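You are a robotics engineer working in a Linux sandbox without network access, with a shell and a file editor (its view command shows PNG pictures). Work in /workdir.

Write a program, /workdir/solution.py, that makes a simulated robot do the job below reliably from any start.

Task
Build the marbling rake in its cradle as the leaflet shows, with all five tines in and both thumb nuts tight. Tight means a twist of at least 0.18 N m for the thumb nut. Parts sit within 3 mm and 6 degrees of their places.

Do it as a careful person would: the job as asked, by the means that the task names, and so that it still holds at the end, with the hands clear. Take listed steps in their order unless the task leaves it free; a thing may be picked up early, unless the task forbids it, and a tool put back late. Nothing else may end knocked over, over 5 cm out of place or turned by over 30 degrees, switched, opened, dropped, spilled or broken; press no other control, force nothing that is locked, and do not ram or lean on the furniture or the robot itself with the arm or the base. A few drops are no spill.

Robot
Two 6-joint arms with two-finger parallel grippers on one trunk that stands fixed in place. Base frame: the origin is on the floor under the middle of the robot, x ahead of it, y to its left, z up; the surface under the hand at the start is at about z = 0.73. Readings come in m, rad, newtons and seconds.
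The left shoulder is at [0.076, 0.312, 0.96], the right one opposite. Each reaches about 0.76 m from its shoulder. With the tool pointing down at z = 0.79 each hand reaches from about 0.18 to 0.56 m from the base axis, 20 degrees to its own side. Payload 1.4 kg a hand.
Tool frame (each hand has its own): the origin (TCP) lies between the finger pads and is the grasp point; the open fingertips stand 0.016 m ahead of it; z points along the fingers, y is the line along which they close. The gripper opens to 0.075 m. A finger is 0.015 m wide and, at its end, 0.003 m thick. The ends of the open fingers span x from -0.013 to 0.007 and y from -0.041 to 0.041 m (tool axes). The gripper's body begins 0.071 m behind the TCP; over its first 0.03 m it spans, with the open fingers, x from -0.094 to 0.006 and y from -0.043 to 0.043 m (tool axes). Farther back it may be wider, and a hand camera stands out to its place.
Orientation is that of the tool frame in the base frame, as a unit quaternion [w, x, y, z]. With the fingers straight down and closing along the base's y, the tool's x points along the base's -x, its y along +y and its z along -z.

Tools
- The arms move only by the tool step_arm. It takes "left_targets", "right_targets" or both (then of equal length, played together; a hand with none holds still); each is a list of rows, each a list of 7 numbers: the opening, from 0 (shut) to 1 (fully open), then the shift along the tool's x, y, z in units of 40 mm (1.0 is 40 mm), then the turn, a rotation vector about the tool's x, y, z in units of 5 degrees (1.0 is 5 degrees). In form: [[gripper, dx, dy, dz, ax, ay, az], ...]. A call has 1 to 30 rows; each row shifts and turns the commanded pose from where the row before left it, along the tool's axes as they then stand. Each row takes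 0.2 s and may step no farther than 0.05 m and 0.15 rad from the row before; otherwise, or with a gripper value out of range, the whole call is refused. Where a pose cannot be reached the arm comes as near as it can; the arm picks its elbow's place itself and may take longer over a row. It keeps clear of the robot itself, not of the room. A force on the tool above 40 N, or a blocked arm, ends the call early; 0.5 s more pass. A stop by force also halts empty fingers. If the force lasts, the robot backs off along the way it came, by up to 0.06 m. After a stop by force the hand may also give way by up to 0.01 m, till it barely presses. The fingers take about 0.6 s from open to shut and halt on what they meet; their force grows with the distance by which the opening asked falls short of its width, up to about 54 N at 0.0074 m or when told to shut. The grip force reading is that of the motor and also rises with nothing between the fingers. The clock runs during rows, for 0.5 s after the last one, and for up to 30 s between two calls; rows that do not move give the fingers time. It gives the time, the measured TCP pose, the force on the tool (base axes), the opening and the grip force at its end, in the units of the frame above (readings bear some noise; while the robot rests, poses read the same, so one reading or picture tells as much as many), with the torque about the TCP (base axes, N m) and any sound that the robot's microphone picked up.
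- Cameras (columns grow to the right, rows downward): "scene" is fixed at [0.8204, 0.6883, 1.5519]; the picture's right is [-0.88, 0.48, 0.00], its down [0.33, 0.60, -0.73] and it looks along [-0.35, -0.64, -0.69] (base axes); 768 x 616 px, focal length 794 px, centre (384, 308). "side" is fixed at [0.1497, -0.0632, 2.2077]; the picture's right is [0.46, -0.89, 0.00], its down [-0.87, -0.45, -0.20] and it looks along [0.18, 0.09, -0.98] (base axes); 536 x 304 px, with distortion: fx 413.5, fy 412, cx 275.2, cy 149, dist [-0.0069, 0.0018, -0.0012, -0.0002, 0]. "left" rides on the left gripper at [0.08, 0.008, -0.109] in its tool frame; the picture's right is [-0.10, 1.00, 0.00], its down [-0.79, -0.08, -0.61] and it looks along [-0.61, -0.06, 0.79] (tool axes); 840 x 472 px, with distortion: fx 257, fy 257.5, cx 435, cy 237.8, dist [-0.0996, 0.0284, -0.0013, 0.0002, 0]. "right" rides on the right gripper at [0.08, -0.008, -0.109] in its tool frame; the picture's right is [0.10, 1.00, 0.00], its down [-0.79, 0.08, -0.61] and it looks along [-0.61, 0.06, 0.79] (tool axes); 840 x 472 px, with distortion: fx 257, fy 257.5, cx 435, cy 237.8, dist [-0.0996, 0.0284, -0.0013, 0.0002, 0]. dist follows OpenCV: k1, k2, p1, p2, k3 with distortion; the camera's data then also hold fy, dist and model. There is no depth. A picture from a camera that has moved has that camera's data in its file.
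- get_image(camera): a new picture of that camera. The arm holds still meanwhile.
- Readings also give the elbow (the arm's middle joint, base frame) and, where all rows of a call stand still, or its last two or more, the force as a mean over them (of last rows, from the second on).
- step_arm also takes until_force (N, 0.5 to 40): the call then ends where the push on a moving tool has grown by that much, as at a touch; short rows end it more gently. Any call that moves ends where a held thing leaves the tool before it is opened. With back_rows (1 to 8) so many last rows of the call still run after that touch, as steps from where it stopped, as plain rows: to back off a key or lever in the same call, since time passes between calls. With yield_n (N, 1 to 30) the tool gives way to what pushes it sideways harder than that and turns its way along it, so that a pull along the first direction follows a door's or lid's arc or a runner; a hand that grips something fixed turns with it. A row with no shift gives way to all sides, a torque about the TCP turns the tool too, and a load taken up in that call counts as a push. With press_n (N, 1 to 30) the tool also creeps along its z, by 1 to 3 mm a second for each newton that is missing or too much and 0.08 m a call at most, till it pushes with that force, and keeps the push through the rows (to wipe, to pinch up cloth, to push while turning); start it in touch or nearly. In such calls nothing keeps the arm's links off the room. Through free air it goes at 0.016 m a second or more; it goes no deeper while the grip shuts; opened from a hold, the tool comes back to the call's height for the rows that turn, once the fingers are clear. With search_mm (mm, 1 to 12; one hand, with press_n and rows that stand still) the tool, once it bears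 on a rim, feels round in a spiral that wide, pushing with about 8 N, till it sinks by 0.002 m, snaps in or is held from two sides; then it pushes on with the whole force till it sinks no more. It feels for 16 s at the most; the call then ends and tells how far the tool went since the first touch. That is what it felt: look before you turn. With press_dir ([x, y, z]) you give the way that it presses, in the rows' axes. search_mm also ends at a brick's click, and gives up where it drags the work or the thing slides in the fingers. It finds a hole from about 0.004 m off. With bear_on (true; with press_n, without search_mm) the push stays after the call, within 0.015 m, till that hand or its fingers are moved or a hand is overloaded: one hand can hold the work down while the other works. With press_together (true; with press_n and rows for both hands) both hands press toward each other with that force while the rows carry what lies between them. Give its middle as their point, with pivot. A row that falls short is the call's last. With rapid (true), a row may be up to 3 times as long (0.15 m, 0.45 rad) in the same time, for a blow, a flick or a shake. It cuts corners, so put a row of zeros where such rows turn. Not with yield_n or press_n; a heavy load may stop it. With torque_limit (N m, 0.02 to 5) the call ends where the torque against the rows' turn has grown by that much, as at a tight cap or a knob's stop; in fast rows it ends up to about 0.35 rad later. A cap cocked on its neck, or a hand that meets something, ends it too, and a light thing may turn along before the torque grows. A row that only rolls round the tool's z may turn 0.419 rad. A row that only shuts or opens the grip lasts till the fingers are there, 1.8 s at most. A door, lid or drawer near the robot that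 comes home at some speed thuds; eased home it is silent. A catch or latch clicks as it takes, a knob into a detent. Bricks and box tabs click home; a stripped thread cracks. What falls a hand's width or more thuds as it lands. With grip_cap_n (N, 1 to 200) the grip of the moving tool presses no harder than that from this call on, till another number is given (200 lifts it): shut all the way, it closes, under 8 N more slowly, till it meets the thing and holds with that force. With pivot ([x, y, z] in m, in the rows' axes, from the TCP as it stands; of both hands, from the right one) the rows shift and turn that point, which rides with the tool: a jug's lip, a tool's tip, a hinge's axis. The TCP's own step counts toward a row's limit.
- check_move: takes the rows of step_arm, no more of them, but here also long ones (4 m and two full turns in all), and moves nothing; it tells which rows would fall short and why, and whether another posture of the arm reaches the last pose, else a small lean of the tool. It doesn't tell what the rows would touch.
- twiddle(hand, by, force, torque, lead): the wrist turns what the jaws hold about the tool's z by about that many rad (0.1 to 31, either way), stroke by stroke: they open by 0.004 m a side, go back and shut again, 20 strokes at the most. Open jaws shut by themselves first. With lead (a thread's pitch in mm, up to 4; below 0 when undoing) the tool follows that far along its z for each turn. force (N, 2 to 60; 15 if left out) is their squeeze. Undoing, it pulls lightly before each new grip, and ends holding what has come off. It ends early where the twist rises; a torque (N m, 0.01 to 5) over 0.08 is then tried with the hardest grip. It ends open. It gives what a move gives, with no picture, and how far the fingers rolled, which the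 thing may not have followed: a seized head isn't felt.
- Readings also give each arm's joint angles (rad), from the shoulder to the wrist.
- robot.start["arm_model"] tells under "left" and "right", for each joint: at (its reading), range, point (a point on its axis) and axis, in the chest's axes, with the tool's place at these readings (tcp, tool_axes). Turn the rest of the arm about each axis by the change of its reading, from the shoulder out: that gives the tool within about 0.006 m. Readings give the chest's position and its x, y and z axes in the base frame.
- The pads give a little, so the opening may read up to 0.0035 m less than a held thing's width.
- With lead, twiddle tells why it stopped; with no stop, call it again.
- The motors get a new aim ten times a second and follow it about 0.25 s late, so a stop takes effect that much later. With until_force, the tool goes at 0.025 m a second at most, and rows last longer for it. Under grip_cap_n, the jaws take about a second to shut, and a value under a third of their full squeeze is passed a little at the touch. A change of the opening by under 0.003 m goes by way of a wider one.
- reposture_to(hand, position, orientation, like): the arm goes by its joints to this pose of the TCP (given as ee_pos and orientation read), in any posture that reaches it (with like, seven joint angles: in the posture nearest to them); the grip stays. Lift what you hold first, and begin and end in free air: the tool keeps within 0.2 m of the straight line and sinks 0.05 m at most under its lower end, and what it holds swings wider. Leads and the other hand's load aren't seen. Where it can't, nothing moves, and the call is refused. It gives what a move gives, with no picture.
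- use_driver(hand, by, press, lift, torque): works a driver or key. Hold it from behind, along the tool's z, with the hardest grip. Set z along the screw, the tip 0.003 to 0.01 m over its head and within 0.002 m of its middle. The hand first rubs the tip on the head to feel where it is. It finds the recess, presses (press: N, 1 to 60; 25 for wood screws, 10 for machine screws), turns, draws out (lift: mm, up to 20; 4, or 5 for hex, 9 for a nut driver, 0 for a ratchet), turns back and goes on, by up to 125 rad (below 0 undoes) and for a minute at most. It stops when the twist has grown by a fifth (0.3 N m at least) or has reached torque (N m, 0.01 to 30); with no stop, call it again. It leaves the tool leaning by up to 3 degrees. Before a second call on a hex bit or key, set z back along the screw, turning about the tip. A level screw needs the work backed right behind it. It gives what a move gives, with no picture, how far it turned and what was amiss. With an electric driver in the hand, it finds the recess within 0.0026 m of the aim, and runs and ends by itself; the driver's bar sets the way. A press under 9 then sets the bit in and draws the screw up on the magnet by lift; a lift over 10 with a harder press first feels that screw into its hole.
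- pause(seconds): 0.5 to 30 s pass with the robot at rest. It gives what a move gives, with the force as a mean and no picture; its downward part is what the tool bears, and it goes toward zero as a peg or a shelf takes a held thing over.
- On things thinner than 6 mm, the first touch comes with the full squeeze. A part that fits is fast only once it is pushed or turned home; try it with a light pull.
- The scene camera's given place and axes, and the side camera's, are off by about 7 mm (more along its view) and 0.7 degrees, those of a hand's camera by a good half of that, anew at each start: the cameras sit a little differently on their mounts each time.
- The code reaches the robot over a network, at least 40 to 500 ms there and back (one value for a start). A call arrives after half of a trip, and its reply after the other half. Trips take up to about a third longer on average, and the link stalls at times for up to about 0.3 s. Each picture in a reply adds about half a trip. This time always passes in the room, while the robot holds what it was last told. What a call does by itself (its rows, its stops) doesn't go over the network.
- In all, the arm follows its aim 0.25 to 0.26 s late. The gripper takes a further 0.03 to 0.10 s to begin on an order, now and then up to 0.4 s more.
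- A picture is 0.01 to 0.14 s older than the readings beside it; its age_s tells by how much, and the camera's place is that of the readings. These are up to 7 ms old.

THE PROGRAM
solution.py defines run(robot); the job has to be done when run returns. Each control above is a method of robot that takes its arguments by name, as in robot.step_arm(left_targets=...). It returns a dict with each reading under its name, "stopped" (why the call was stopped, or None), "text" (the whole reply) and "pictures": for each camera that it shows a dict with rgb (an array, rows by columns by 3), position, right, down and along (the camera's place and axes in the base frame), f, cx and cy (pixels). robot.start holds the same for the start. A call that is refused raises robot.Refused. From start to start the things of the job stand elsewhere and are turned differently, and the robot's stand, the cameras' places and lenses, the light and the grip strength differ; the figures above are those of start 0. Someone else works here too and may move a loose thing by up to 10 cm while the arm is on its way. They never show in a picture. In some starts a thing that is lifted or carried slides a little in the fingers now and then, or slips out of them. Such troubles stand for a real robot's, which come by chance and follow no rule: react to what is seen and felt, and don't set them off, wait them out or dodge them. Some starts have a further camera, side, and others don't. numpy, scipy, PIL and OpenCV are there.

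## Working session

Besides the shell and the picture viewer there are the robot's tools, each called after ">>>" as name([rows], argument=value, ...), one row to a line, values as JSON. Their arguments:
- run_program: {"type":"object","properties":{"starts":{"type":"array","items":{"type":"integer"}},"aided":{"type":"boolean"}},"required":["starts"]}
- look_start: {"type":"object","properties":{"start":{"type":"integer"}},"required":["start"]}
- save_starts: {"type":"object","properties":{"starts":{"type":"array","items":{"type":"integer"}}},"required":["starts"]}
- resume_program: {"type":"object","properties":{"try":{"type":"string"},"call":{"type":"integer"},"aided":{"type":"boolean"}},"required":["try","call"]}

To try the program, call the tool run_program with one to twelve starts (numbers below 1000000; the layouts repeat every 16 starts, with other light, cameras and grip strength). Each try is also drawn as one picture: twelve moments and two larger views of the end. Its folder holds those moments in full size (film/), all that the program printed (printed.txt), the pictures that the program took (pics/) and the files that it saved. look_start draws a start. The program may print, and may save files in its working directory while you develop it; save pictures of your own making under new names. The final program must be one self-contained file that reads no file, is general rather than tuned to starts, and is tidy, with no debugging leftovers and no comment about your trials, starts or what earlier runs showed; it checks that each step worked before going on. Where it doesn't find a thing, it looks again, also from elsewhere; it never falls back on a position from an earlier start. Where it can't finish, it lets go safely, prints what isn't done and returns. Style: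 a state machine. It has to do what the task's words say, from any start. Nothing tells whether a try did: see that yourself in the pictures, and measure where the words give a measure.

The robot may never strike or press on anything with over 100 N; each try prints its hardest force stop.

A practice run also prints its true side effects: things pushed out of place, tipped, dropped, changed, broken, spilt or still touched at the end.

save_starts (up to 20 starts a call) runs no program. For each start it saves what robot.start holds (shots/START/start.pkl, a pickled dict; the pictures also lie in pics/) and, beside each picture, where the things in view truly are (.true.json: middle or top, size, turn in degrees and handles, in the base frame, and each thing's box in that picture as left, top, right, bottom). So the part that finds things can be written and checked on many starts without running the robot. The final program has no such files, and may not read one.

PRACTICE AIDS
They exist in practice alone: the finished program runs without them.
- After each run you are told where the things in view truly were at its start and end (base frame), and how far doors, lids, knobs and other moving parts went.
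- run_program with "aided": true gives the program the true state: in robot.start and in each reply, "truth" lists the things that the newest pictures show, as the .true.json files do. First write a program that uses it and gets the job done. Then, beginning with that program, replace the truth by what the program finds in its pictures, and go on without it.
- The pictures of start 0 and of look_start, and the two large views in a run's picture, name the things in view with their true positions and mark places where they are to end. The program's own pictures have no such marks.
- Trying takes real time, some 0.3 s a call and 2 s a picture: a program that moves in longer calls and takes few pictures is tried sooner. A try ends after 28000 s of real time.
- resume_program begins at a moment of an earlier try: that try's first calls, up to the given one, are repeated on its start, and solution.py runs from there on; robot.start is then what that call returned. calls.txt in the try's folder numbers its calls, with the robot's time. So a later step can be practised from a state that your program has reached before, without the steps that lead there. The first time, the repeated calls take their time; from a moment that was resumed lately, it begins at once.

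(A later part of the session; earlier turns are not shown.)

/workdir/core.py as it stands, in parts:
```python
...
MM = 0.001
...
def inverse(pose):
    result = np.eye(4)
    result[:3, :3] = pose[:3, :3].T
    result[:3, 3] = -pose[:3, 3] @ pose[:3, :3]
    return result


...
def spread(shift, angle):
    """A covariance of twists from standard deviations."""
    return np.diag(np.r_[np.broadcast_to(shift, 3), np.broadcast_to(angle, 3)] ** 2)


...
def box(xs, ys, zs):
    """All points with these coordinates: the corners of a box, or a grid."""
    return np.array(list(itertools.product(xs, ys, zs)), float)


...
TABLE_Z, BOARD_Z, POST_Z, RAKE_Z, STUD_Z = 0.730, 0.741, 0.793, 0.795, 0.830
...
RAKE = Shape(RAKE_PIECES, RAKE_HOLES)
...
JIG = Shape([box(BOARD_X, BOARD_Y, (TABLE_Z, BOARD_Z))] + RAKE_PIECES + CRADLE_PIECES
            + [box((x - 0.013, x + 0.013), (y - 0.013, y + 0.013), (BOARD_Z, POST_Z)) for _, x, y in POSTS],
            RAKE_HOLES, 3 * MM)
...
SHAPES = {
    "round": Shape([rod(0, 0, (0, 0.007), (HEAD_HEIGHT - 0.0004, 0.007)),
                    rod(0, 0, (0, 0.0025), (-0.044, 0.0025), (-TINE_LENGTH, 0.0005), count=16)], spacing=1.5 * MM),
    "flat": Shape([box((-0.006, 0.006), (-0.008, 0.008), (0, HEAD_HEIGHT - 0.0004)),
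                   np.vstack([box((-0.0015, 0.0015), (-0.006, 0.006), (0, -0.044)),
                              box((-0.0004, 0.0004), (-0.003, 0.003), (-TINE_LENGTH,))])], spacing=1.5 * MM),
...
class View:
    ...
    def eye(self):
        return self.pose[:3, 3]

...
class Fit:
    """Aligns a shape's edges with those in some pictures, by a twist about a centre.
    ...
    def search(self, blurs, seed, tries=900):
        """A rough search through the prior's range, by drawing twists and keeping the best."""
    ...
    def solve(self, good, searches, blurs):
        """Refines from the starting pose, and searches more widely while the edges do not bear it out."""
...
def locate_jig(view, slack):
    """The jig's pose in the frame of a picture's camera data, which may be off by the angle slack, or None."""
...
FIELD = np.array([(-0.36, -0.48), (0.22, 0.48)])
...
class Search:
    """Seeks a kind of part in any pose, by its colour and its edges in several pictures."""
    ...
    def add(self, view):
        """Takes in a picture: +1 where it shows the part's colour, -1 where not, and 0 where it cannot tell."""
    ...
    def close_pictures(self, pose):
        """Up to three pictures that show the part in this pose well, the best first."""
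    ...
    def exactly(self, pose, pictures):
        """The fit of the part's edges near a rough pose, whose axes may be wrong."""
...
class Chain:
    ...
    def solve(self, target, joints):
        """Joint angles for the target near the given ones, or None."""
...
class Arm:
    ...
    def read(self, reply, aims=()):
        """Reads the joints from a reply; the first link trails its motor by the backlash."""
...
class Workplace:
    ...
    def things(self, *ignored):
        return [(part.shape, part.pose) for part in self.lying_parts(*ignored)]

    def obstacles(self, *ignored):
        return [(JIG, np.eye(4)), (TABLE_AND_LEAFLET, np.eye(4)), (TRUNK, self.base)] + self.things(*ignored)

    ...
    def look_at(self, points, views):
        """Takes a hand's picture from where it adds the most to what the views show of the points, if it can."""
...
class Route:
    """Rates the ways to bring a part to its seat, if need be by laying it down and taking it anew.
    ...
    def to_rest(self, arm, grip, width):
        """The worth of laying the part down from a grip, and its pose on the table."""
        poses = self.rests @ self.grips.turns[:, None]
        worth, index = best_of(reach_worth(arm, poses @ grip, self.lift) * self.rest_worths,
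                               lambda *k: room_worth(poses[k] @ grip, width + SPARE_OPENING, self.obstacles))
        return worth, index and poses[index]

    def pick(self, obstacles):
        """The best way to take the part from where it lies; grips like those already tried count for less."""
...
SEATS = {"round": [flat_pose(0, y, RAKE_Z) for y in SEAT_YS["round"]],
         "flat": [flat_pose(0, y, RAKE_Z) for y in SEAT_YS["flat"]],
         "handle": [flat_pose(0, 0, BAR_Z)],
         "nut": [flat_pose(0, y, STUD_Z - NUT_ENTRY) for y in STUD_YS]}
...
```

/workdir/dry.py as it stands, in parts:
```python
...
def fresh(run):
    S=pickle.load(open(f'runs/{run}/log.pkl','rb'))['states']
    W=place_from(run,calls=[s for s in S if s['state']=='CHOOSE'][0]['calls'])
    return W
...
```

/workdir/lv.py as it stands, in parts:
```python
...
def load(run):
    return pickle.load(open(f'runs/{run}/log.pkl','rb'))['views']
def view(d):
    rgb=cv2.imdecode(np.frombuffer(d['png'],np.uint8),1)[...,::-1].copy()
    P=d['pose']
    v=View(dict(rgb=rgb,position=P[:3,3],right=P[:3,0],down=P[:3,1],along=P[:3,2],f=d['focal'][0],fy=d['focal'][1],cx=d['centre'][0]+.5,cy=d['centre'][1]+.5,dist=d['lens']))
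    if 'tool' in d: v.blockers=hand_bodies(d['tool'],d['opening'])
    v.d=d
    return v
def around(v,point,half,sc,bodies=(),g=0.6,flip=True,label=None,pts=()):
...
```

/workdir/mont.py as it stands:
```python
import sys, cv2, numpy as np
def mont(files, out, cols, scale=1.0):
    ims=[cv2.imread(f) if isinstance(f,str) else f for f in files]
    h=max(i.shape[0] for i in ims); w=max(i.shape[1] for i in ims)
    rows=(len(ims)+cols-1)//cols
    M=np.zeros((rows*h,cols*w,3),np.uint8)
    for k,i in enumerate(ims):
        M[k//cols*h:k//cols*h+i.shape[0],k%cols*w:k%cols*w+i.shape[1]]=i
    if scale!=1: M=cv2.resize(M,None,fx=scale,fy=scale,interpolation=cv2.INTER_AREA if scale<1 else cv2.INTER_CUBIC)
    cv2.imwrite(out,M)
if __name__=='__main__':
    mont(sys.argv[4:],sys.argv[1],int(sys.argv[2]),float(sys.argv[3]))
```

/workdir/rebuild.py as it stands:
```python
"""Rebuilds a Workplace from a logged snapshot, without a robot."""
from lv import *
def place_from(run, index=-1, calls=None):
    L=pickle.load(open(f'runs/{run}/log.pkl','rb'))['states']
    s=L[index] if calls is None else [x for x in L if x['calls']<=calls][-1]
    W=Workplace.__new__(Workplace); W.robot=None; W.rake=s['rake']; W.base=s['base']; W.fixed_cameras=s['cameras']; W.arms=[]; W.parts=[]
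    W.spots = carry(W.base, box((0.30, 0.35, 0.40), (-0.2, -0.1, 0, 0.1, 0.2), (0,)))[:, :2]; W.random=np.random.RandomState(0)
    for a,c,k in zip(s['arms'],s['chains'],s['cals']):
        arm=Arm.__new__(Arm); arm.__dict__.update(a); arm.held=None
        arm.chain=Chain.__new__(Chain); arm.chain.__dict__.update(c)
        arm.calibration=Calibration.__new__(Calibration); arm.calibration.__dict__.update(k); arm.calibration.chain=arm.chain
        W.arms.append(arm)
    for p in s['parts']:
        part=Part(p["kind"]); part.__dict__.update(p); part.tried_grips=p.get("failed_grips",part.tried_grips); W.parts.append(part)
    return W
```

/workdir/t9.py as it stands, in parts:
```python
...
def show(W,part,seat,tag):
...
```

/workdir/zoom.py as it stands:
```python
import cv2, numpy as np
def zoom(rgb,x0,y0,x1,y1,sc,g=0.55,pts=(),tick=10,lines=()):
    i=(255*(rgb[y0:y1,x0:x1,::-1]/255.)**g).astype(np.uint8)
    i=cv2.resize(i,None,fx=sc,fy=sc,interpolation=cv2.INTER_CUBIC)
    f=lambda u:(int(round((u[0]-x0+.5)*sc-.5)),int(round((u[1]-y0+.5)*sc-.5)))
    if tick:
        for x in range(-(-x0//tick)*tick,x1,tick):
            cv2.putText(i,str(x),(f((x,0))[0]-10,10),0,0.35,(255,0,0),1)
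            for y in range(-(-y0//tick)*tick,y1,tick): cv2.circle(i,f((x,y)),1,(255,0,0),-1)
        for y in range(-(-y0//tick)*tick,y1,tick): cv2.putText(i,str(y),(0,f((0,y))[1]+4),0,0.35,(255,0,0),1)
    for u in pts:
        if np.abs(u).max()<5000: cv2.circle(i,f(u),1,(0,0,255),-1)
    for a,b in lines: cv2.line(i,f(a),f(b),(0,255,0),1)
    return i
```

```bash
cd /workdir && cat > t35.py <<'E'
from dry import *
import tracemalloc,resource
print('rss after import',resource.getrusage(0).ru_maxrss//1024)
W=fresh('028_start70')
print('rss after load',resource.getrusage(0).ru_maxrss//1024)
tracemalloc.start()
def peak(name,f):
    tracemalloc.reset_peak(); b=tracemalloc.get_traced_memory()[0]; t=time.process_time(); r=f(); print(name,'peak MB',(tracemalloc.get_traced_memory()[1]-b)//2**20,'t %.1f'%(time.process_time()-t)); return r
for p in (W.parts[0],W.parts[3],W.parts[5],W.parts[6]):
    r=peak('route '+p.kind,lambda:Route(W,p,SEATS[p.kind][0])); print('  rests',len(r.rests),'grips',len(r.grips.poses))
    k=peak('pick',lambda:r.pick(W.obstacles(p)))
    peak('to_rest',lambda:r.to_rest(k.arm,r.grips.poses[k.number],r.grips.widths[k.number]))
ds=load('028_start70'); vs=peak('views',lambda:[view(d) for d in ds[:10]])
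for v in vs: v.doubt=v.d['doubt']
for kind in ('handle','nut'):
    s=Search(kind,W.things(*W.parts[5:]))
    peak('add',lambda:[s.add(v) for v in vs])
    pose,sc=peak('roughly',s.roughly)
    peak('exactly',lambda:s.exactly(pose,s.close_pictures(pose)))
W.travel=lambda *a:None; W.look=lambda *a:None
for a in W.arms: a.grip=1
peak('look_at',lambda:W.look_at(box(*(np.arange(low, high, 0.04) for low, high in FIELD.T), (BOARD_Z + 0.01,)),vs))
v=view(ds[0]); v.pose=inverse(W.base)@v.pose
peak('locate',lambda:locate_jig(v,0.015))
v=vs[-1]; peak('jigfit',lambda:Fit(JIG,np.eye(4),[v],spread(.01,.03),v.eye).solve(2,2,Fit.WIDE_BLURS))
E
python t35.py
```

```text
rss after import 81
rss after load 163
route round peak MB 99 t 2.5
  rests 126 grips 498
pick peak MB 9 t 0.1
to_rest peak MB 2 t 0.0
route flat peak MB 393 t 6.0
  rests 249 grips 996
pick peak MB 1 t 0.0
to_rest peak MB 0 t 0.0
route handle peak MB 134 t 3.2
  rests 140 grips 603
pick peak MB 1 t 0.1
to_rest peak MB 0 t 0.0
route nut peak MB 184 t 6.7
  rests 420 grips 276
pick peak MB 5 t 0.1
to_rest peak MB 9 t 0.0
views peak MB 59 t 0.2
add peak MB 31 t 0.7
roughly peak MB 53 t 1.3
exactly peak MB 25 t 1.2
add peak MB 34 t 0.7
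roughly peak MB 40 t 1.1
exactly peak MB 37 t 3.5
look_at peak MB 104 t 1.2
locate peak MB 98 t 2.9
jigfit peak MB 23 t 1.1
```

```bash
cd /workdir && for s in 66 98; do echo "--- $s"; awk '/== CHOOSE/{n++} n>=1' runs/028_start$s/dev.txt | cut -c1-150 | head -75; done
```

```text
--- 66
== CHOOSE None c31 t248
== TAKE round tine c31 t268
   plan worth=0.96 left g 44 heading 0 lean 40 side 0 fitting True
14 l pick_up c35 0.94  [0.  0.3 1.3] 
     measure round 0.93/28 [-0.1  0.1 -0.2 -0.1 -0.   0.1] at [-35.1 220.1 792.8]
15 l align c37 0.90  [-0.   0.1 -0. ] 
     measure round 0.78/27 [-0.1 -0.1 -0.2  0.1 -0.1 -0. ] at [-35.1 220.  792.6]
16 l align c39 0.91  [-0.3  0.1 -0. ] 
     measure round 0.83/30 [ 0.   0.2 -0.  -0.  -0.2  0.1] at [-35.1 220.2 792.5]
17 l align c41 0.89  [-0.2  0.  -0.3] 
     measure round 0.87/31 [ 0.   0.1  0.  -0.  -0.1  0. ] at [-35.1 220.2 792.5]
18 l pick_up c43 0.88  [-0.2 -0.2  0. ] 
     measure round 0.89/18 [-0.4 -0.6  1.2  0.9  4.1  0. ] at [-35.6 219.6 793.7]
19 l measure_grip c45 0.95  [ 0.4 -0.3 -0.3] held 0.94 [ 0.1 -0.1 -0.   3.9  1.  -3.3] at [-35.7 220.  855.4]
== CARRY round tine c45 t345
== FIT round tine c45 t345
20 l bring_to_seat c47 0.95  [ 0.1  0.3 -0.8] held 0.85 [ 0.1 -0.  -0.   1.5 -0.  -1.3] at [ -1.3  53.3 857.4]
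21 l align c49 0.96  [0.1 0.1 0.1] held 0.89 [ 0.   0.  -0.   1.6 -0.6 -1.3] at [  0.7  51.5 851.8]
22 l align c52 0.95  [-0.2  0.  -0.8] held 0.86 [-0.1  0.  -0.1  0.4 -1.2 -0.3] at [ -0.6  51.7 847.1]
23 l let_down c54 0.94  [ 0.3 -0.2  0.7] held 0.90 [ 0.1  0.  -0.  -1.3  0.3  1.1] at [ -1.   52.3 838.6]
   down to=-7.0 off=[-6.4]
24 l let_down c56 0.94  [0.3 0.1 0.1] held 0.76 [ 0.1  0.  -0.  -0.5  0.3  0.4] at [ -1.   51.6 829.7]
   down to=-15.0 off=[-15.3]
25 l let_down c58 0.91  [0.1 0.2 0. ] held 0.84 [-0.1 -0.   0.   1.  -2.6 -0.9] at [ -0.3  51.3 795.5]
   down to=-52.5 off=[-49.5]
26 l fit c61 0.92  [-0.3  0.1 -1.1] 
     measure round 0.86/45 [ 0.2 -0.2 -0.5 -0.4 -1.5 -0.1] at [  0.1  51.5 794.5]
== CHOOSE round tine c61 t442
== TAKE round tine c61 t444
   plan worth=0.99 left g 42 heading 0 lean 35 side 0 fitting True
27 l pick_up c64 0.87  [-0.3 -0.2  0.7] 
     measure round 0.96/28 [-0.2 -0.1 -0.3 -0.1  0.  -0.1] at [-35.2 164.9 792.7]
28 l align c66 0.86  [-0.1 -0.2  0.3] 
     measure round 0.85/33 [-0.  -0.  -0.  -0.  -0.3 -0. ] at [-35.2 164.9 792.7]
29 l align c68 0.87  [-0.1 -0.1 -0.1] 
     measure round 0.83/30 [-0.   0.  -0.   0.  -0.2  0. ] at [-35.3 164.9 792.6]
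30 l align c71 0.83  [-0.2  0.3 -0.2] 
     measure round 0.86/28 [ 0.  -0.1  0.1  0.1 -0.2 -0. ] at [-35.2 164.8 792.7]
31 l pick_up c73 0.84  [ 0.   0.1 -0.1] 
     measure round 1.00/19 [  0.5  -0.4   0.5   1.3 -19.3  -0. ] at [-34.7 164.5 793.2]
32 l measure_grip c75 0.94  [ 0.6  0.2 -0.5] held 0.98 [ 0.1 -0.2 -0.1  2.3  3.6 -1.6] at [-35.3 164.9 854.2]
== CARRY round tine c75 t516
== FIT round tine c75 t516
33 l bring_to_seat c77 0.91  [-0.2  0.   1. ] held 0.97 [ 0.1  0.  -0.   1.3  3.3 -0.9] at [ -0.4  -0.9 864.5]
34 l align c79 0.91  [-0.1  0.  -0. ] held 0.93 [-0.   0.  -0.1  1.1  1.4 -0.7] at [ -1.3  -0.1 848.9]
35 l align c81 0.91  [ 0.1  0.1 -0.5] held 0.93 [-0.  -0.  -0.  -0.2  0.4  0.1] at [ -0.6  -0.8 848.1]
36 l let_down c83 0.87  [ 0.4 -0.1  0.8] held 0.98 [-0.   0.   0.   1.1 -1.7 -0.8] at [ -0.3  -0.3 838.7]
   down to=-7.0 off=[-6.3]
37 l let_down c85 0.87  [ 0.   0.4 -0.1] held 0.98 [-0.   0.   0.   0.5 -1.8 -0.3] at [  0.1  -0.3 832.4]
   down to=-15.0 off=[-12.6]
38 l let_down c87 0.86  [-0.3  0.  -0.2] held 0.97 [ 0.2 -0.   0.   1.2  1.5 -0.8] at [ -0.2  -0.8 794.7]
   down to=-52.5 off=[-50.3]
39 l fit c90 0.87  [-0.1 -0.2 -1. ] 
     measure round 0.91/44 [ 0.1 -0.2 -0.4 -0.6 -1.3 -0.1] at [ -0.3  -0.6 794.7]
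== CHOOSE round tine c90 t735
== TAKE round tine c90 t737
   plan worth=0.97 right g 40 heading 0 lean 30 side 0 fitting True
40 r pick_up c94 0.82  [-0.8  1.1 -0.3] 
     measure round 0.77/27 [-0.1 -0.1 -0.2  0.   0.  -0.1] at [ -35.1 -220.1  792.8]
     measure nut 0.50/62 [-8.4 -1.6 -0.8  0.9  0.3 10.2] at [ -41.8 -185.2  752.9]
41 r align c96 0.83  [ 0.1 -0.   0.5] 
     measure round 0.83/29 [-0.1 -0.1 -0.2 -0.  -0.1 -0.1] at [ -35.2 -220.2  792.6]
42 r align c98 0.80  [0.4 0.1 0.1] 
     measure round 0.90/30 [ 0.1  0.   0.2 -0.1 -0.2 -0. ] at [ -35.1 -220.2  792.8]
43 r align c100 0.81  [-0.2  0.1 -0.3] 
     measure round 0.89/28 [ 0.  -0.   0.  -0.1 -0.2 -0. ] at [ -35.1 -220.2  792.8]
44 r pick_up c102 0.82  [-0.2 -0.1 -0.2] 
     measure round 1.00/19 [  0.7   0.4   0.1   1.4 -20.1   0. ] at [ -34.4 -219.8  792.9]
45 r measure_grip c104 0.89  [-0.  -0.3  0.1] held 1.00 [ 0.1  0.  -0.  -1.6  2.1  0.9] at [ -36.4 -220.3  855.2]
== CARRY round tine c104 t839
== FIT round tine c104 t839
46 r bring_to_seat c106 0.90  [ 0.8  0.7 -0.2] held 0.92 [-0.  -0.1 -0.   0.4  1.3 -0.3] at [  0.9 -49.3 862.1]
47 r align c108 0.88  [-0.1  0.2 -0.2] held 0.94 [-0.   0.  -0.1 -1.5  1.7  0.8] at [ -0.4 -51.2 849.3]
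48 r align c112 0.89  [-0.1  0.1  0. ] held 0.96 [ 0.  -0.  -0.  -0.2  1.5  0.1] at [ -0.6 -52.1 848.5]
49 r let_down c114 0.89  [-0.1 -0.   0.4] held 0.91 [-0.  -0.   0.  -0.8 -0.8  0.4] at [  0.1 -51.7 840. ]
--- 98
== CHOOSE None c34 t262
== TAKE thumb nut c34 t290
   plan worth=0.04 right g 177 heading -1 lean 21 side 16 fitting False
15 r pick_up c38 0.88  [-1.1  0.7 -1.2] 
     measure handle 0.96/145 [ 0.2  1.8 -0.6 14.2 22.4  7.2] at [110.4  -0.1 741. ]
     measure nut 0.75/8 [0. 0. 0. 0. 0. 0.] at [-67.2 -69.2 741.3]
     measure nut 0.00/0 [0. 0. 0. 0. 0. 0.] at [ 33.2  35.7 739.2]
   exact nut [ 37.4  46.5 750.1] tilt 41 0.00/0 n 1
16 r align c40 0.87  [0.  0.1 0. ] 
     measure nut 0.00/0 [0. 0. 0. 0. 0. 0.] at [ 33.2  35.7 739.2]
17 r align c42 0.86  [0.1 0.3 0.3] 
     measure nut 0.00/0 [0. 0. 0. 0. 0. 0.] at [ 33.2  35.7 739.2]
18 r align c44 0.85  [-0.3  0.2 -0.3] 
     measure nut 0.00/0 [0. 0. 0. 0. 0. 0.] at [ 33.2  35.7 739.2]
19 r pick_up c46 0.88  [ 0.1  0.1 -0. ] 
     measure nut 0.00/0 [0. 0. 0. 0. 0. 0.] at [ 33.2  35.7 739.2]
20 r measure_grip c48 0.64  [-0.2 -0.6 -0.8] held 0.65 [-0.3  0.7 -1.6 -2.2 29.2  2.7] at [ 30.7  34.3 765.6]
== CARRY thumb nut c48 t385
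== LAY_DOWN thumb nut c48 t387
21 r put_down c51 0.52 UNPLACED [0.4 0.4 0.6] held 0.80 [ 0.2  0.6 -0.   2.1  1.2  1. ] at [-202.2   38.2  761.4]
22 r align c53 0.47 UNPLACED [0. 0. 0.] held 0.87 [ 0.1  0.1 -0.1  1.2  1.3  0.3] at [-200.9   41.   737.3]
23 r put_down c55 0.60  [4.1 1.  0.8] held 0.86 [ 0.1 -0.1 -0.1  0.4  0.5 -0.1] at [-198.    40.7  730.6]
24 r put_down c58 0.85  [-0.9  0.1 -0.5] 
     measure nut 0.92/65 [-0.9 -0.2  1.1  1.6  5.8  0.4] at [-199.    40.4  731.1]
== CHOOSE thumb nut c58 t473
== TAKE round tine c58 t476
   plan worth=0.96 left g 44 heading 0 lean 40 side 0 fitting True
25 l pick_up c62 0.63  [-0.1 -1.   1. ] 
     measure round 0.88/35 [ 0.2 -0.1  0.2  0.  -0.3 -0.1] at [-34.8 219.9 793.2]
26 l align c65 0.60  [ 0.3 -0.3 -0.1] 
     measure round 0.71/38 [ 0.1 -0.   0.2  0.1 -0.  -0. ] at [-34.7 219.8 793.5]
27 l align c67 0.60  [-0.9  0.1 -0.1] 
     measure round 0.83/30 [-0.1  0.2 -0.8 -0.1  0.1  0.1] at [-34.8 220.  792.7]
28 l align c70 0.63  [-0.3  0.4 -0.6] 
     measure round 0.85/27 [-0.   0.1 -0.2 -0.  -0.1  0. ] at [-34.8 220.1 792.5]
29 l pick_up c72 0.62  [0.1 0.1 0.2] 
     measure round 1.00/21 [-0.4 -0.5  1.4 -2.3  2.8  0. ] at [-35.3 219.6 793.9]
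30 l measure_grip c74 0.68  [-0.  -0.1 -0.5] held 0.93 [ 0.1 -0.1  0.   1.   1.6 -0.9] at [-35.8 220.1 856.1]
== CARRY round tine c74 t563
== FIT round tine c74 t563
31 l bring_to_seat c76 0.65  [ 0.5 -0.   0.5] held 0.88 [ 0.  -0.   0.1 -0.2 -0.7  0.2] at [ -2.2  52.9 859.4]
32 l align c78 0.64  [ 0.1 -0.1  0.2] held 0.87 [ 0.1  0.  -0.   0.4  1.5 -0.3] at [ -0.2  50.4 854.4]
33 l align c83 0.62  [-0.  -0.3  0.3] held 0.84 [ 0.   0.1 -0.   0.1  0.7  0. ] at [  1.5  49.9 854.2]
34 l align c88 0.61  [ 0.  -0.   0.4] held 0.87 [ 0.   0.  -0.   0.4  1.4 -0.2] at [  2.5  49.8 854.1]
35 l let_down c94 0.62  [0.3 0.3 1.8] held 0.86 [ 0.  -0.  -0.   0.2 -0.1 -0.1] at [  3.7  49.5 854. ]
   down to=-7.0 off=[8.9]
36 l bring_to_seat c96 0.61  [-0.4 -0.2 -1.5] held 0.84 [ 0.1  0.   0.   0.5  0.5 -0.3] at [  3.8  49.5 854. ]
37 l align c98 0.62  [0.8 1.  0.7] held 0.87 [-0.1 -0.  -0.   0.4 -1.5 -0.3] at [  4.1  49.4 854. ]
38 l align c103 0.62  [ 0.5  0.1 -0.3] held 0.87 [-0.   0.  -0.   0.7 -1.1 -0.5] at [  3.6  49.8 853.9]
39 l align c108 0.62  [-0.1  0.2 -0.1] held 0.84 [-0.1  0.  -0.1 -0.1  0.2  0.2] at [  3.8  49.3 853.9]
40 l let_down c114 0.62  [-0.1  0.2  1.2] held 0.82 [-0.1 -0.1 -0.1 -0.5 -0.1  0.4] at [  3.8  48.5 853.8]
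   down to=-7.0 off=[8.8]
41 l bring_to_seat c116 0.63  [-0.5 -1.  -1.8] held 0.85 [-0.  -0.  -0.  -0.5  0.4  0.4] at [  3.9  48.3 854. ]
42 l align c118 0.61  [0.7 0.7 1.1] held 0.86 [-0.   0.  -0.1  0.5  0.3 -0.3] at [  4.2  48.5 853.9]
43 l align c123 0.64  [-0.1 -0.3 -0.4] held 0.88 [-0.  -0.  -0.1  0.6  1.  -0.5] at [  4.2  49.2 853.9]
44 l align c128 0.63  [-0.3 -0.3 -0. ] held 0.87 [-0.   0.  -0.  -0.3  0.5  0.3] at [  4.6  49.  853.8]
45 l let_down c134 0.62  [0.3 0.3 1.1] held 0.88 [-0.1 -0.  -0.1  0.3  0.8 -0.2] at [  5.2  48.3 853.8]
   down to=-7.0 off=[8.8]
46 l bring_to_seat c136 0.62  [-0.5 -0.2 -1.2] held 0.85 [-0.   0.  -0.1  0.6  0.8 -0.4] at [  5.4  48.3 853.9]
47 l align c138 0.63  [0.6 0.3 0.7] held 0.85 [ 0.   0.  -0.   0.6  0.8 -0.5] at [  5.3  48.2 853.8]
48 l align c143 0.62  [-0.1  0.1 -0.5] held 0.86 [-0.3 -0.  -0.2 -0.5  0.7  0.4] at [  4.1  48.1 854. ]
49 l align c148 0.60  [ 0.2  0.2 -0.1] held 0.92 [-0.1 -0.  -0.1 -0.3  1.6  0.2] at [  3.9  47.7 854.1]
50 l let_down c154 0.63  [0.3 0.1 1.2] held 0.86 [-0.1  0.  -0.1 -0.4  1.2  0.3] at [  3.9  46.6 853.9]
   down to=-7.0 off=[8.9]
51 l bring_to_seat c156 0.61  [-0.5 -0.2 -1.3] held 0.88 [ 0.   0.  -0.1 -0.2  2.1  0.2] at [  4.1  46.4 854.1]
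52 l align c158 0.63  [ 0.2 -0.5  0.8] held 0.90 [ 0.  -0.1 -0.  -1.   0.7  0.9] at [  4.6  46.3 854. ]
53 l align c163 0.64  [-0.1  0.2 -0.5] held 0.89 [-0.1 -0.  -0.1 -0.1  1.   0.1] at [  4.4  46.9 854. ]
54 l align c168 0.61  [ 0.1 -0.4  0.3] held 0.89 [-0.1 -0.  -0.1 -0.6  1.4  0.5] at [  4.7  46.8 854. ]
55 l let_down c174 0.62  [-0.1 -0.1  0.9] held 0.90 [-0.1  0.  -0.1  0.4  1.3 -0.3] at [  5.8  46.3 854. ]
   down to=-7.0 off=[9.]
56 l bring_to_seat c176 0.62  [-0.7 -0.  -1.5] held 0.95 [ 0.   0.  -0.1  0.3  1.9 -0.2] at [  5.9  46.2 854.1]
57 l align c178 0.62  [0.8 0.1 0.5] held 0.91 [ 0.  -0.  -0.  -0.1  0.9  0.1] at [  6.1  46.1 854.1]
58 l align c183 0.63  [-0.4 -0.4 -0.3] held 0.91 [ 0.   0.  -0.1 -0.4  1.3  0.4] at [  5.8  46.9 854. ]
59 l align c188 0.62  [ 0.2 -0.2  0.3] held 0.93 [ 0.  -0.  -0.1 -0.   1.4 -0. ] at [  6.   47.1 854.1]
60 l let_down c194 0.62  [-0.6 -0.5  0.5] held 0.92 [-0.   0.1 -0.1  0.5  1.9 -0.4] at [  6.7  47.  854.1]
```

```bash
cd /workdir && echo 66; grep -n -E "^==|plan|Setback|exact|SOUND|STOP" runs/028_start66/dev.txt | grep -v -E "CARRY|CHOOSE|SCREW" | cut -c1-120 | head -80; echo 82;  awk '/== CHOOSE/{n++} n>=1' runs/028_start82/dev.txt | cut -c1-150 | head -28
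```

```text
66
1:== FIND_JIG None c0 t0
2:== CALIBRATE None c2 t10
11:== SEEK None c22 t96
13:   exact handle [109.3   0.2 742.8] tilt 1 0.88/460 n 2
15:   exact nut [-67.3 -68.9 741.2] tilt 1 0.91/172 n 3
18:   exact nut [ -33.4 -183.6  753.6] tilt 87 0.69/36 n 1
20:== TAKE round tine c31 t268
21:   plan worth=0.96 left g 44 heading 0 lean 40 side 0 fitting True
34:== FIT round tine c45 t345
47:== TAKE round tine c61 t444
48:   plan worth=0.99 left g 42 heading 0 lean 35 side 0 fitting True
61:== FIT round tine c75 t516
74:== TAKE round tine c90 t737
75:   plan worth=0.97 right g 40 heading 0 lean 30 side 0 fitting True
89:== FIT round tine c104 t839
102:== TAKE flat tine c121 t933
103:   plan worth=0.89 left g 56 heading 0 lean 70 side 0 fitting True
116:== FIT flat tine c135 t990
128:== TAKE flat tine c148 t1042
129:   plan worth=0.88 right g 56 heading 0 lean 70 side 0 fitting True
134:Setback: the thumb nut is not where it was
135:== RECOVER flat tine c152 t1062
136:== SEEK flat tine c154 t1066
138:   exact nut [ -32.1 -257.9  746.3] tilt 30 0.33/124 n 2
140:   exact nut [ -30.  -251.8  742.6] tilt 8 0.22/165 n 3
142:   exact nut [ -45.1 -221.9  760.3] tilt 169 0.42/60 n 1
144:   exact nut [ -35.1 -175.3  754.8] tilt 92 0.46/41 n 1
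147:   exact nut [ 33.6  35.9 741.1] tilt 6 0.89/47 n 1
149:== TAKE thumb nut c173 t1199
150:   plan worth=0.01 right g 166 heading -3 lean 18 side 16 fitting False
155:   exact nut [ 33.6  35.2 743.8] tilt 6 0.00/0 n 1
168:== LAY_DOWN thumb nut c192 t1272
175:== TAKE flat tine c202 t1314
176:   plan worth=0.88 right g 98 heading 90 lean 30 side 0 fitting True
188:== FIT flat tine c213 t1343
229:Setback: the flat tine has not gone home
230:== RECOVER flat tine c311 t1608
231:== SEEK flat tine c313 t1613
233:   exact flat [  2.2 -18.7 805.7] tilt 131 0.39/154 n 2
235:   exact flat [ -1.  -23.2 792.4] tilt 6 0.55/91 n 3
237:   exact flat [  7.2 -33.  799.7] tilt 83 0.30/241 n 3
240:   exact flat [ -0.5 -25.  799.3] tilt 3 0.81/129 n 3
242:== TAKE flat tine c329 t1703
243:   plan worth=0.83 left g 106 heading -89 lean 47 side 0 fitting True
248:   exact flat [ -1.8 -31.7 809.5] tilt 118 0.57/64 n 1
257:== FIT flat tine c341 t1756
276:== TAKE handle bar c365 t1834
277:   plan worth=0.97 right g 25 heading 0 lean 35 side 0 fitting True
288:== FIT handle bar c378 t1877
312:== TAKE thumb nut c418 t2001
313:   plan worth=1.00 left g 84 heading 0 lean 30 side 0 fitting True
327:== FIT thumb nut c434 t2048
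336:== TAKE thumb nut c449 t2101
337:   plan worth=1.00 right g 84 heading 5 lean 30 side 0 fitting True
351:== FIT thumb nut c463 t2145
432:   STOP step_arm stopped in row 12 (left hand): the torque grew by the amount asked; the commanded pose is now the m
437:   STOP step_arm stopped in row 25 (right hand): the torque grew by the amount asked; the commanded pose is now the 
439:   STOP step_arm stopped in row 3 (right hand): the torque grew by the amount asked; the commanded pose is now the m
442:== INSPECT thumb nut c799 t3645
451:== FINISH thumb nut c807 t3674
82
== CHOOSE None c30 t228
== TAKE thumb nut c30 t262
   plan worth=0.05 right g 191 heading 11 lean 25 side 20 fitting False
13 r pick_up c34 0.90  [ 0.1 -0.1 -1.2] 
     measure handle 0.98/167 [  0.4   0.4  -0.1   0.4 -14.8   1.1] at [110.4   0.2 740.7]
     measure nut 0.00/0 [0. 0. 0. 0. 0. 0.] at [-67.2 -69.  741.2]
     measure nut 0.00/0 [0. 0. 0. 0. 0. 0.] at [ 32.4  37.2 741.2]
   exact nut [ 39.8  40.9 772.6] tilt 136 1.00/4 n 1
14 r align c36 0.89  [-0.2  0.4  0.2] 
     measure nut 0.00/0 [0. 0. 0. 0. 0. 0.] at [ 32.4  37.2 741.2]
15 r align c38 0.89  [-0.   0.1 -0.6] 
     measure nut 0.00/0 [0. 0. 0. 0. 0. 0.] at [ 32.4  37.2 741.2]
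16 r align c40 0.90  [ 0.3 -0.1  0.3] 
     measure nut 0.00/0 [0. 0. 0. 0. 0. 0.] at [ 32.4  37.2 741.2]
17 r pick_up c42 0.89  [-0.6  0.3 -0. ] 
     measure nut 0.00/0 [0. 0. 0. 0. 0. 0.] at [ 32.4  37.2 741.2]
18 r measure_grip c44 0.66  [ 0.2 -0.3 -0. ] held 0.57 [-0.1  0.  -0.   0.3  0.5  0.2] at [ 30.2  36.1 767.3]
== CARRY thumb nut c44 t349
== LAY_DOWN thumb nut c44 t349
19 r put_down c46 0.89  [-0.3 -0.7  0.2] held 0.28 [ 0.2  0.1  0.1  0.6 -0.6 -0. ] at [-205.6  146.6  762.4]
20 r align c48 0.89  [ 1.  -1.1  0.3] held 0.58 [   2.     0.     0.6   -5.1 -264.6    0.5] at [-203.1  145.6  738. ]
21 r align c51 0.83  [ 0.4  1.5 -0.5] held 0.48 [ 0.  -0.1 -0.  -1.2 -0.9 -0.4] at [-205.1  146.5  734. ]
22 r put_down c53 0.84  [-0.2 -0.5  0.5] held 0.46 [-0.  -0.1 -0.  -0.5 -1.1 -0.3] at [-204.7  146.6  733.4]
23 r put_down c56 0.87  [-0.1  0.5 -1.2] 
     measure nut 0.85/54 [ 5.8 -0.4  0.5  1.4  2.5 -0. ] at [-198.8  146.2  730.5]
== CHOOSE thumb nut c56 t434
== TAKE round tine c56 t436
   plan worth=0.96 left g 44 heading 0 lean 40 side 0 fitting True
```

```bash
cd /workdir && cat > t36.py <<'E'
from lv import *
import sys
run=sys.argv[1]; c=np.array([float(x) for x in sys.argv[2].split(',')])*MM; hx,hy,sc,cols=map(int,sys.argv[3:7]); ds=load(run); ims=[]
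for k in sys.argv[7:]:
    over=k.endswith('+'); k=int(k.rstrip('+')); d=ds[k]; v=view(d)
    bodies=[(SHAPES[kk],p) for kk,p in d.get('parts',[]) if p is not None]+[(RAKE,np.eye(4))] if over else []
    ims.append(around(v,c,(hx,hy),sc,bodies,label=k))
mont(ims,'v/show.png',cols)
E
python t36.py 028_start98 0,30,790 150 100 2 3 15 17 18 20 21 24 25 31 35
```

```text
(no output)
```

View /workdir/v/show.png

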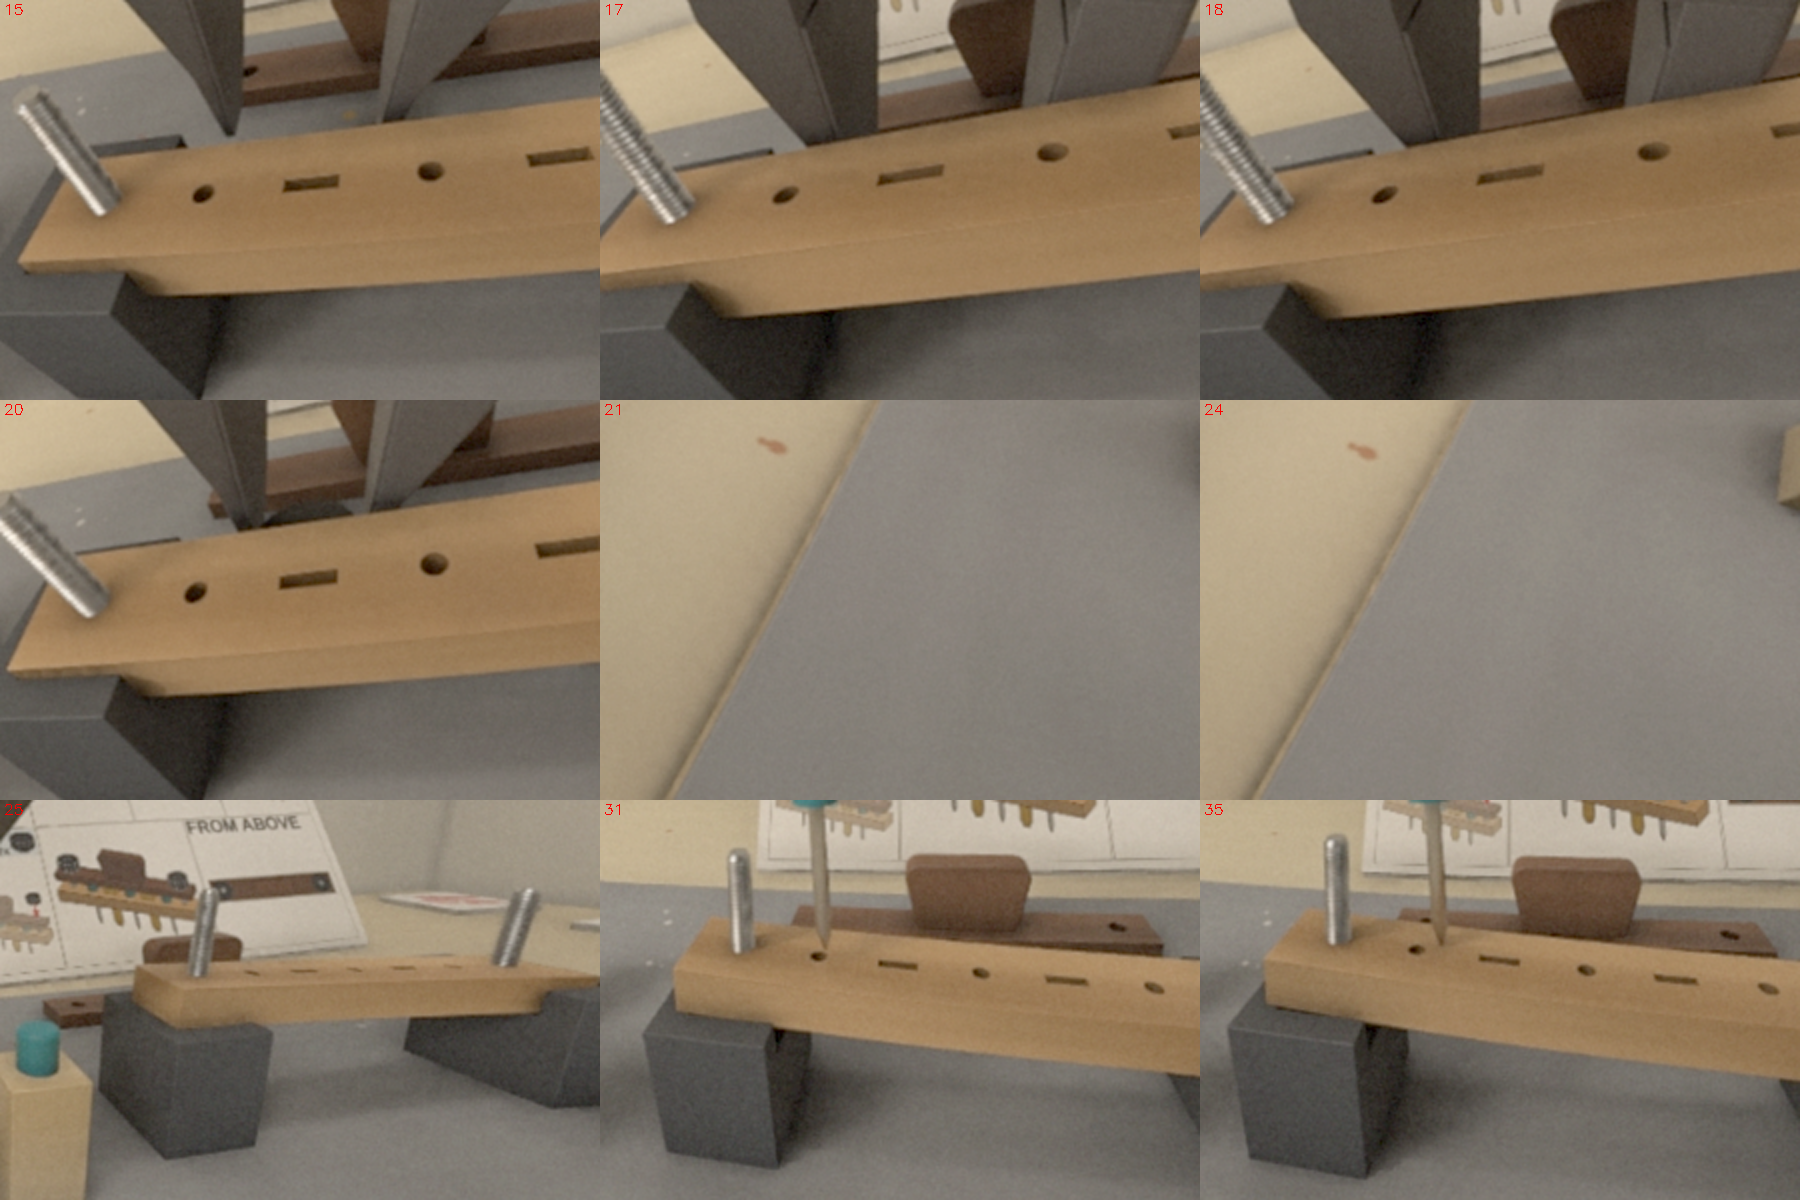

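```bash
cd /workdir && sed -n 149,230p runs/028_start66/dev.txt | cut -c1-140 | grep -v "align"; python - <<'E'
import glob,re
for f in sorted(glob.glob('runs/02[4-8]*/dev.txt')):
    L=open(f).read().split('\n'); ex=[]
    inseek=False
    for l in L:
        if l.startswith('=='): 
            if inseek and ex and (min(e[0] for e in ex)<0.72): print(f[5:-8],' | '.join(e[1] for e in ex)[:330])
            inseek=l.startswith('== SEEK'); ex=[]
        m=re.search(r'exact (\w+) (\[.*\]) tilt (\d+) ([\d.]+)/(\d+)',l)
        if m and inseek: ex.append((float(m.group(4)),'%s %s t%s %s/%s'%(m.group(1)[0],re.sub(r'\.\d| +',' ',m.group(2)).replace('  ',' '),m.group(3),m.group(4),m.group(5))))
E
```

```text
== TAKE thumb nut c173 t1199
   plan worth=0.01 right g 166 heading -3 lean 18 side 16 fitting False
74 r pick_up c177 0.87  [ 0.5 -1.4 -0.9] 
     measure handle 0.95/149 [ 0.7  0.1 -1.6 23.6 -5.1 12.7] at [110.    0.4 741.1]
     measure nut 0.00/0 [0. 0. 0. 0. 0. 0.] at [-67.6 -69.6 741.4]
     measure nut 0.00/0 [0. 0. 0. 0. 0. 0.] at [ 33.6  35.9 741.1]
   exact nut [ 33.6  35.2 743.8] tilt 6 0.00/0 n 1
     measure nut 0.00/0 [0. 0. 0. 0. 0. 0.] at [ 33.6  35.9 741.1]
     measure nut 0.00/0 [0. 0. 0. 0. 0. 0.] at [ 33.6  35.9 741.1]
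     measure nut 0.00/0 [0. 0. 0. 0. 0. 0.] at [ 33.6  35.9 741.1]
     measure nut 0.00/0 [0. 0. 0. 0. 0. 0.] at [ 33.6  35.9 741.1]
79 r pick_up c190 0.83  [-0.3  0.   0.1] 
     measure nut 0.00/0 [0. 0. 0. 0. 0. 0.] at [ 33.6  35.9 741.1]
80 r measure_grip c192 0.73  [-0.3  0.2 -0.8] held 0.82 [ 1.1  0.3 -0.4 -3.2 -2.3  0.7] at [ 29.   34.5 767.1]
== CARRY thumb nut c192 t1272
== LAY_DOWN thumb nut c192 t1272
81 r put_down c195 0.95  [-0.8  1.   0.4] held 0.62 [-0.2  0.1 -0.1 -2.2  1.2  0.6] at [-162.3   55.7  758.8]
83 r put_down c199 0.93  [ 0.7 -0.3 -0. ] held 0.66 [ 0.   0.  -0.  -1.9  1.7  0.7] at [-155.1   54.5  731.3]
84 r put_down c202 0.92  [-1.   0.1 -0.4] 
     measure nut 0.79/65 [-0.8  1.2  0.3  1.4 -2.   0.6] at [-155.8   55.7  730.3]
== CHOOSE thumb nut c202 t1310
== TAKE flat tine c202 t1314
   plan worth=0.88 right g 98 heading 90 lean 30 side 0 fitting True
85 r pick_up c205 0.93  [ 0.5 -0.3  1. ] 
     measure flat 0.97/35 [ 0.1  0.1  0.1 -0.2  0.1  0. ] at [ -34.9 -164.9  793.3]
     measure nut 0.95/43 [ 0.5 -0.2  0.2  1.5  0.6 -0.3] at [-67.  -69.7 741.6]
     measure flat 0.87/38 [ 0.3  0.1  0.1 -0.2  0.3 -0.4] at [ -34.7 -164.7  793.4]
     measure flat 0.87/38 [-0.3 -0.  -0.2 -0.  -0.   0.1] at [ -34.9 -164.8  793.2]
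88 r pick_up c211 0.97  [-0.1  0.1 -0.1] 
     measure flat 1.00/24 [ 0.4  0.5  0.  -1.7 -7.3  1.8] at [ -34.5 -164.3  793.2]
89 r measure_grip c213 0.91  [-0.1 -0.2 -0.5] held 0.98 [-0.   0.2  0.1 -6.  -0.8  3.5] at [ -36.  -164.3  853.7]
== CARRY flat tine c213 t1343
== FIT flat tine c213 t1343
90 r bring_to_seat c215 0.85  [-0.6  0.7  0.8] held 0.95 [ 0.   0.  -0.  -0.8  1.8  1. ] at [ -0.8 -24.5 865. ]
93 r let_down c221 0.79  [-0.1 -0.1  0.3] held 0.92 [-0.  -0.   0.   1.3  0.1 -0.1] at [  0.6 -26.1 849.1]
   down to=-7.0 off=[4.]
94 r bring_to_seat c223 0.84  [ 0.1  0.2 -0.4] held 0.97 [ 0.  -0.1 -0.  -0.8  0.9  0.5] at [ -2.2 -27.  850.3]
98 r let_down c236 0.80  [ 0.2 -0.3  0.6] held 0.87 [ 0.  -0.   0.  -2.  -0.3  1.7] at [ -0.  -27.1 848.9]
   down to=-7.0 off=[3.9]
99 r bring_to_seat c238 0.76  [-0.1 -0.1 -1.1] held 0.97 [-0.   0.  -0.   0.9  0.7  0.4] at [ -5.8 -29.4 850.5]
103 r let_down c253 0.80  [-0.3 -0.   0.7] held 0.94 [-0.  -0.   0.   0.6 -0.   0.5] at [  0.3 -26.1 849. ]
   down to=-7.0 off=[3.9]
104 r bring_to_seat c255 0.79  [-0.2 -0.6 -1.3] held 0.94 [ 0.   0.  -0.   1.2  1.1  0.4] at [ -3.3 -27.6 850. ]
107 r let_down c264 0.82  [-0.3 -0.1  0.5] held 0.90 [-0.  -0.   0.  -0.3 -0.2  0.9] at [  1.2 -28.4 848.9]
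   down to=-7.0 off=[3.9]
108 r bring_to_seat c266 0.76  [-0.1 -0.1 -0.9] held 0.94 [-0.1  0.   0.   0.8 -1.7  0.2] at [  1.  -28.3 849.3]
112 r let_down c284 0.80  [ 0.6 -0.6  0.6] held 0.94 [ 0.  -0.   0.   0.3  1.   0.6] at [  0.7 -25.5 848.8]
   down to=-7.0 off=[3.8]
113 r bring_to_seat c286 0.78  [-0.5 -0.4 -1.3] held 0.85 [ 0.  -0.  -0.  -0.8  1.8  1.2] at [ -0.1 -25.7 849.1]
117 r let_down c304 0.83  [-0.1  0.5  0.4] held 0.93 [-0.   0.1 -0.  -2.4  0.1  0.8] at [ -0.6 -23.7 837.3]
   down to=-7.0 off=[-7.8]
118 r let_down c306 0.80  [-0.  -0.5 -0.1] held 0.90 [-0.   0.  -0.   0.4 -0.2  0.5] at [ -0.7 -24.5 827.7]
   down to=-15.0 off=[-17.3]
119 r let_down c308 0.75  [-0.1  0.7  0.6] held 0.94 [-0.   0.  -0.   0.3 -0.6 -0.2] at [ -0.1 -23.5 801.6]
   down to=-52.5 off=[-43.4]
120 r fit c311 0.80  [-0.1  0.  -1.2] 
     measure flat 0.77/38 [-0.5  0.4  4.3  0.5 -0.3  0.3] at [ -0.6 -25.7 799.4]
Setback: the flat tine has not gone home
== RECOVER flat tine c311 t1608
028_start66 h [109 0 742 ] t1 0.88/460 | n [-67 -68 741 ] t1 0.91/172 | n [ -33 -183 753 ] t87 0.69/36
028_start66 n [ -32 -257 746 ] t30 0.33/124 | n [ -30. -251 742 ] t8 0.22/165 | n [ -45 -221 760 ] t169 0.42/60 | n [ -35 -175 754 ] t92 0.46/41 | n [ 33 35 741 ] t6 0.89/47
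028_start66 f [ 2 -18 805 ] t131 0.39/154 | f [ -1. -23 792 ] t6 0.55/91 | f [ 7 -33. 799 ] t83 0.30/241 | f [ -0 -25. 799 ] t3 0.81/129
028_start98 h [110 -1 741 ] t2 0.78/384 | n [-67 -69 741 ] t1 0.61/178 | n [-67 -69 741 ] t0 0.85/181 | n [ 33 35 739 ] t4 0.79/81
```

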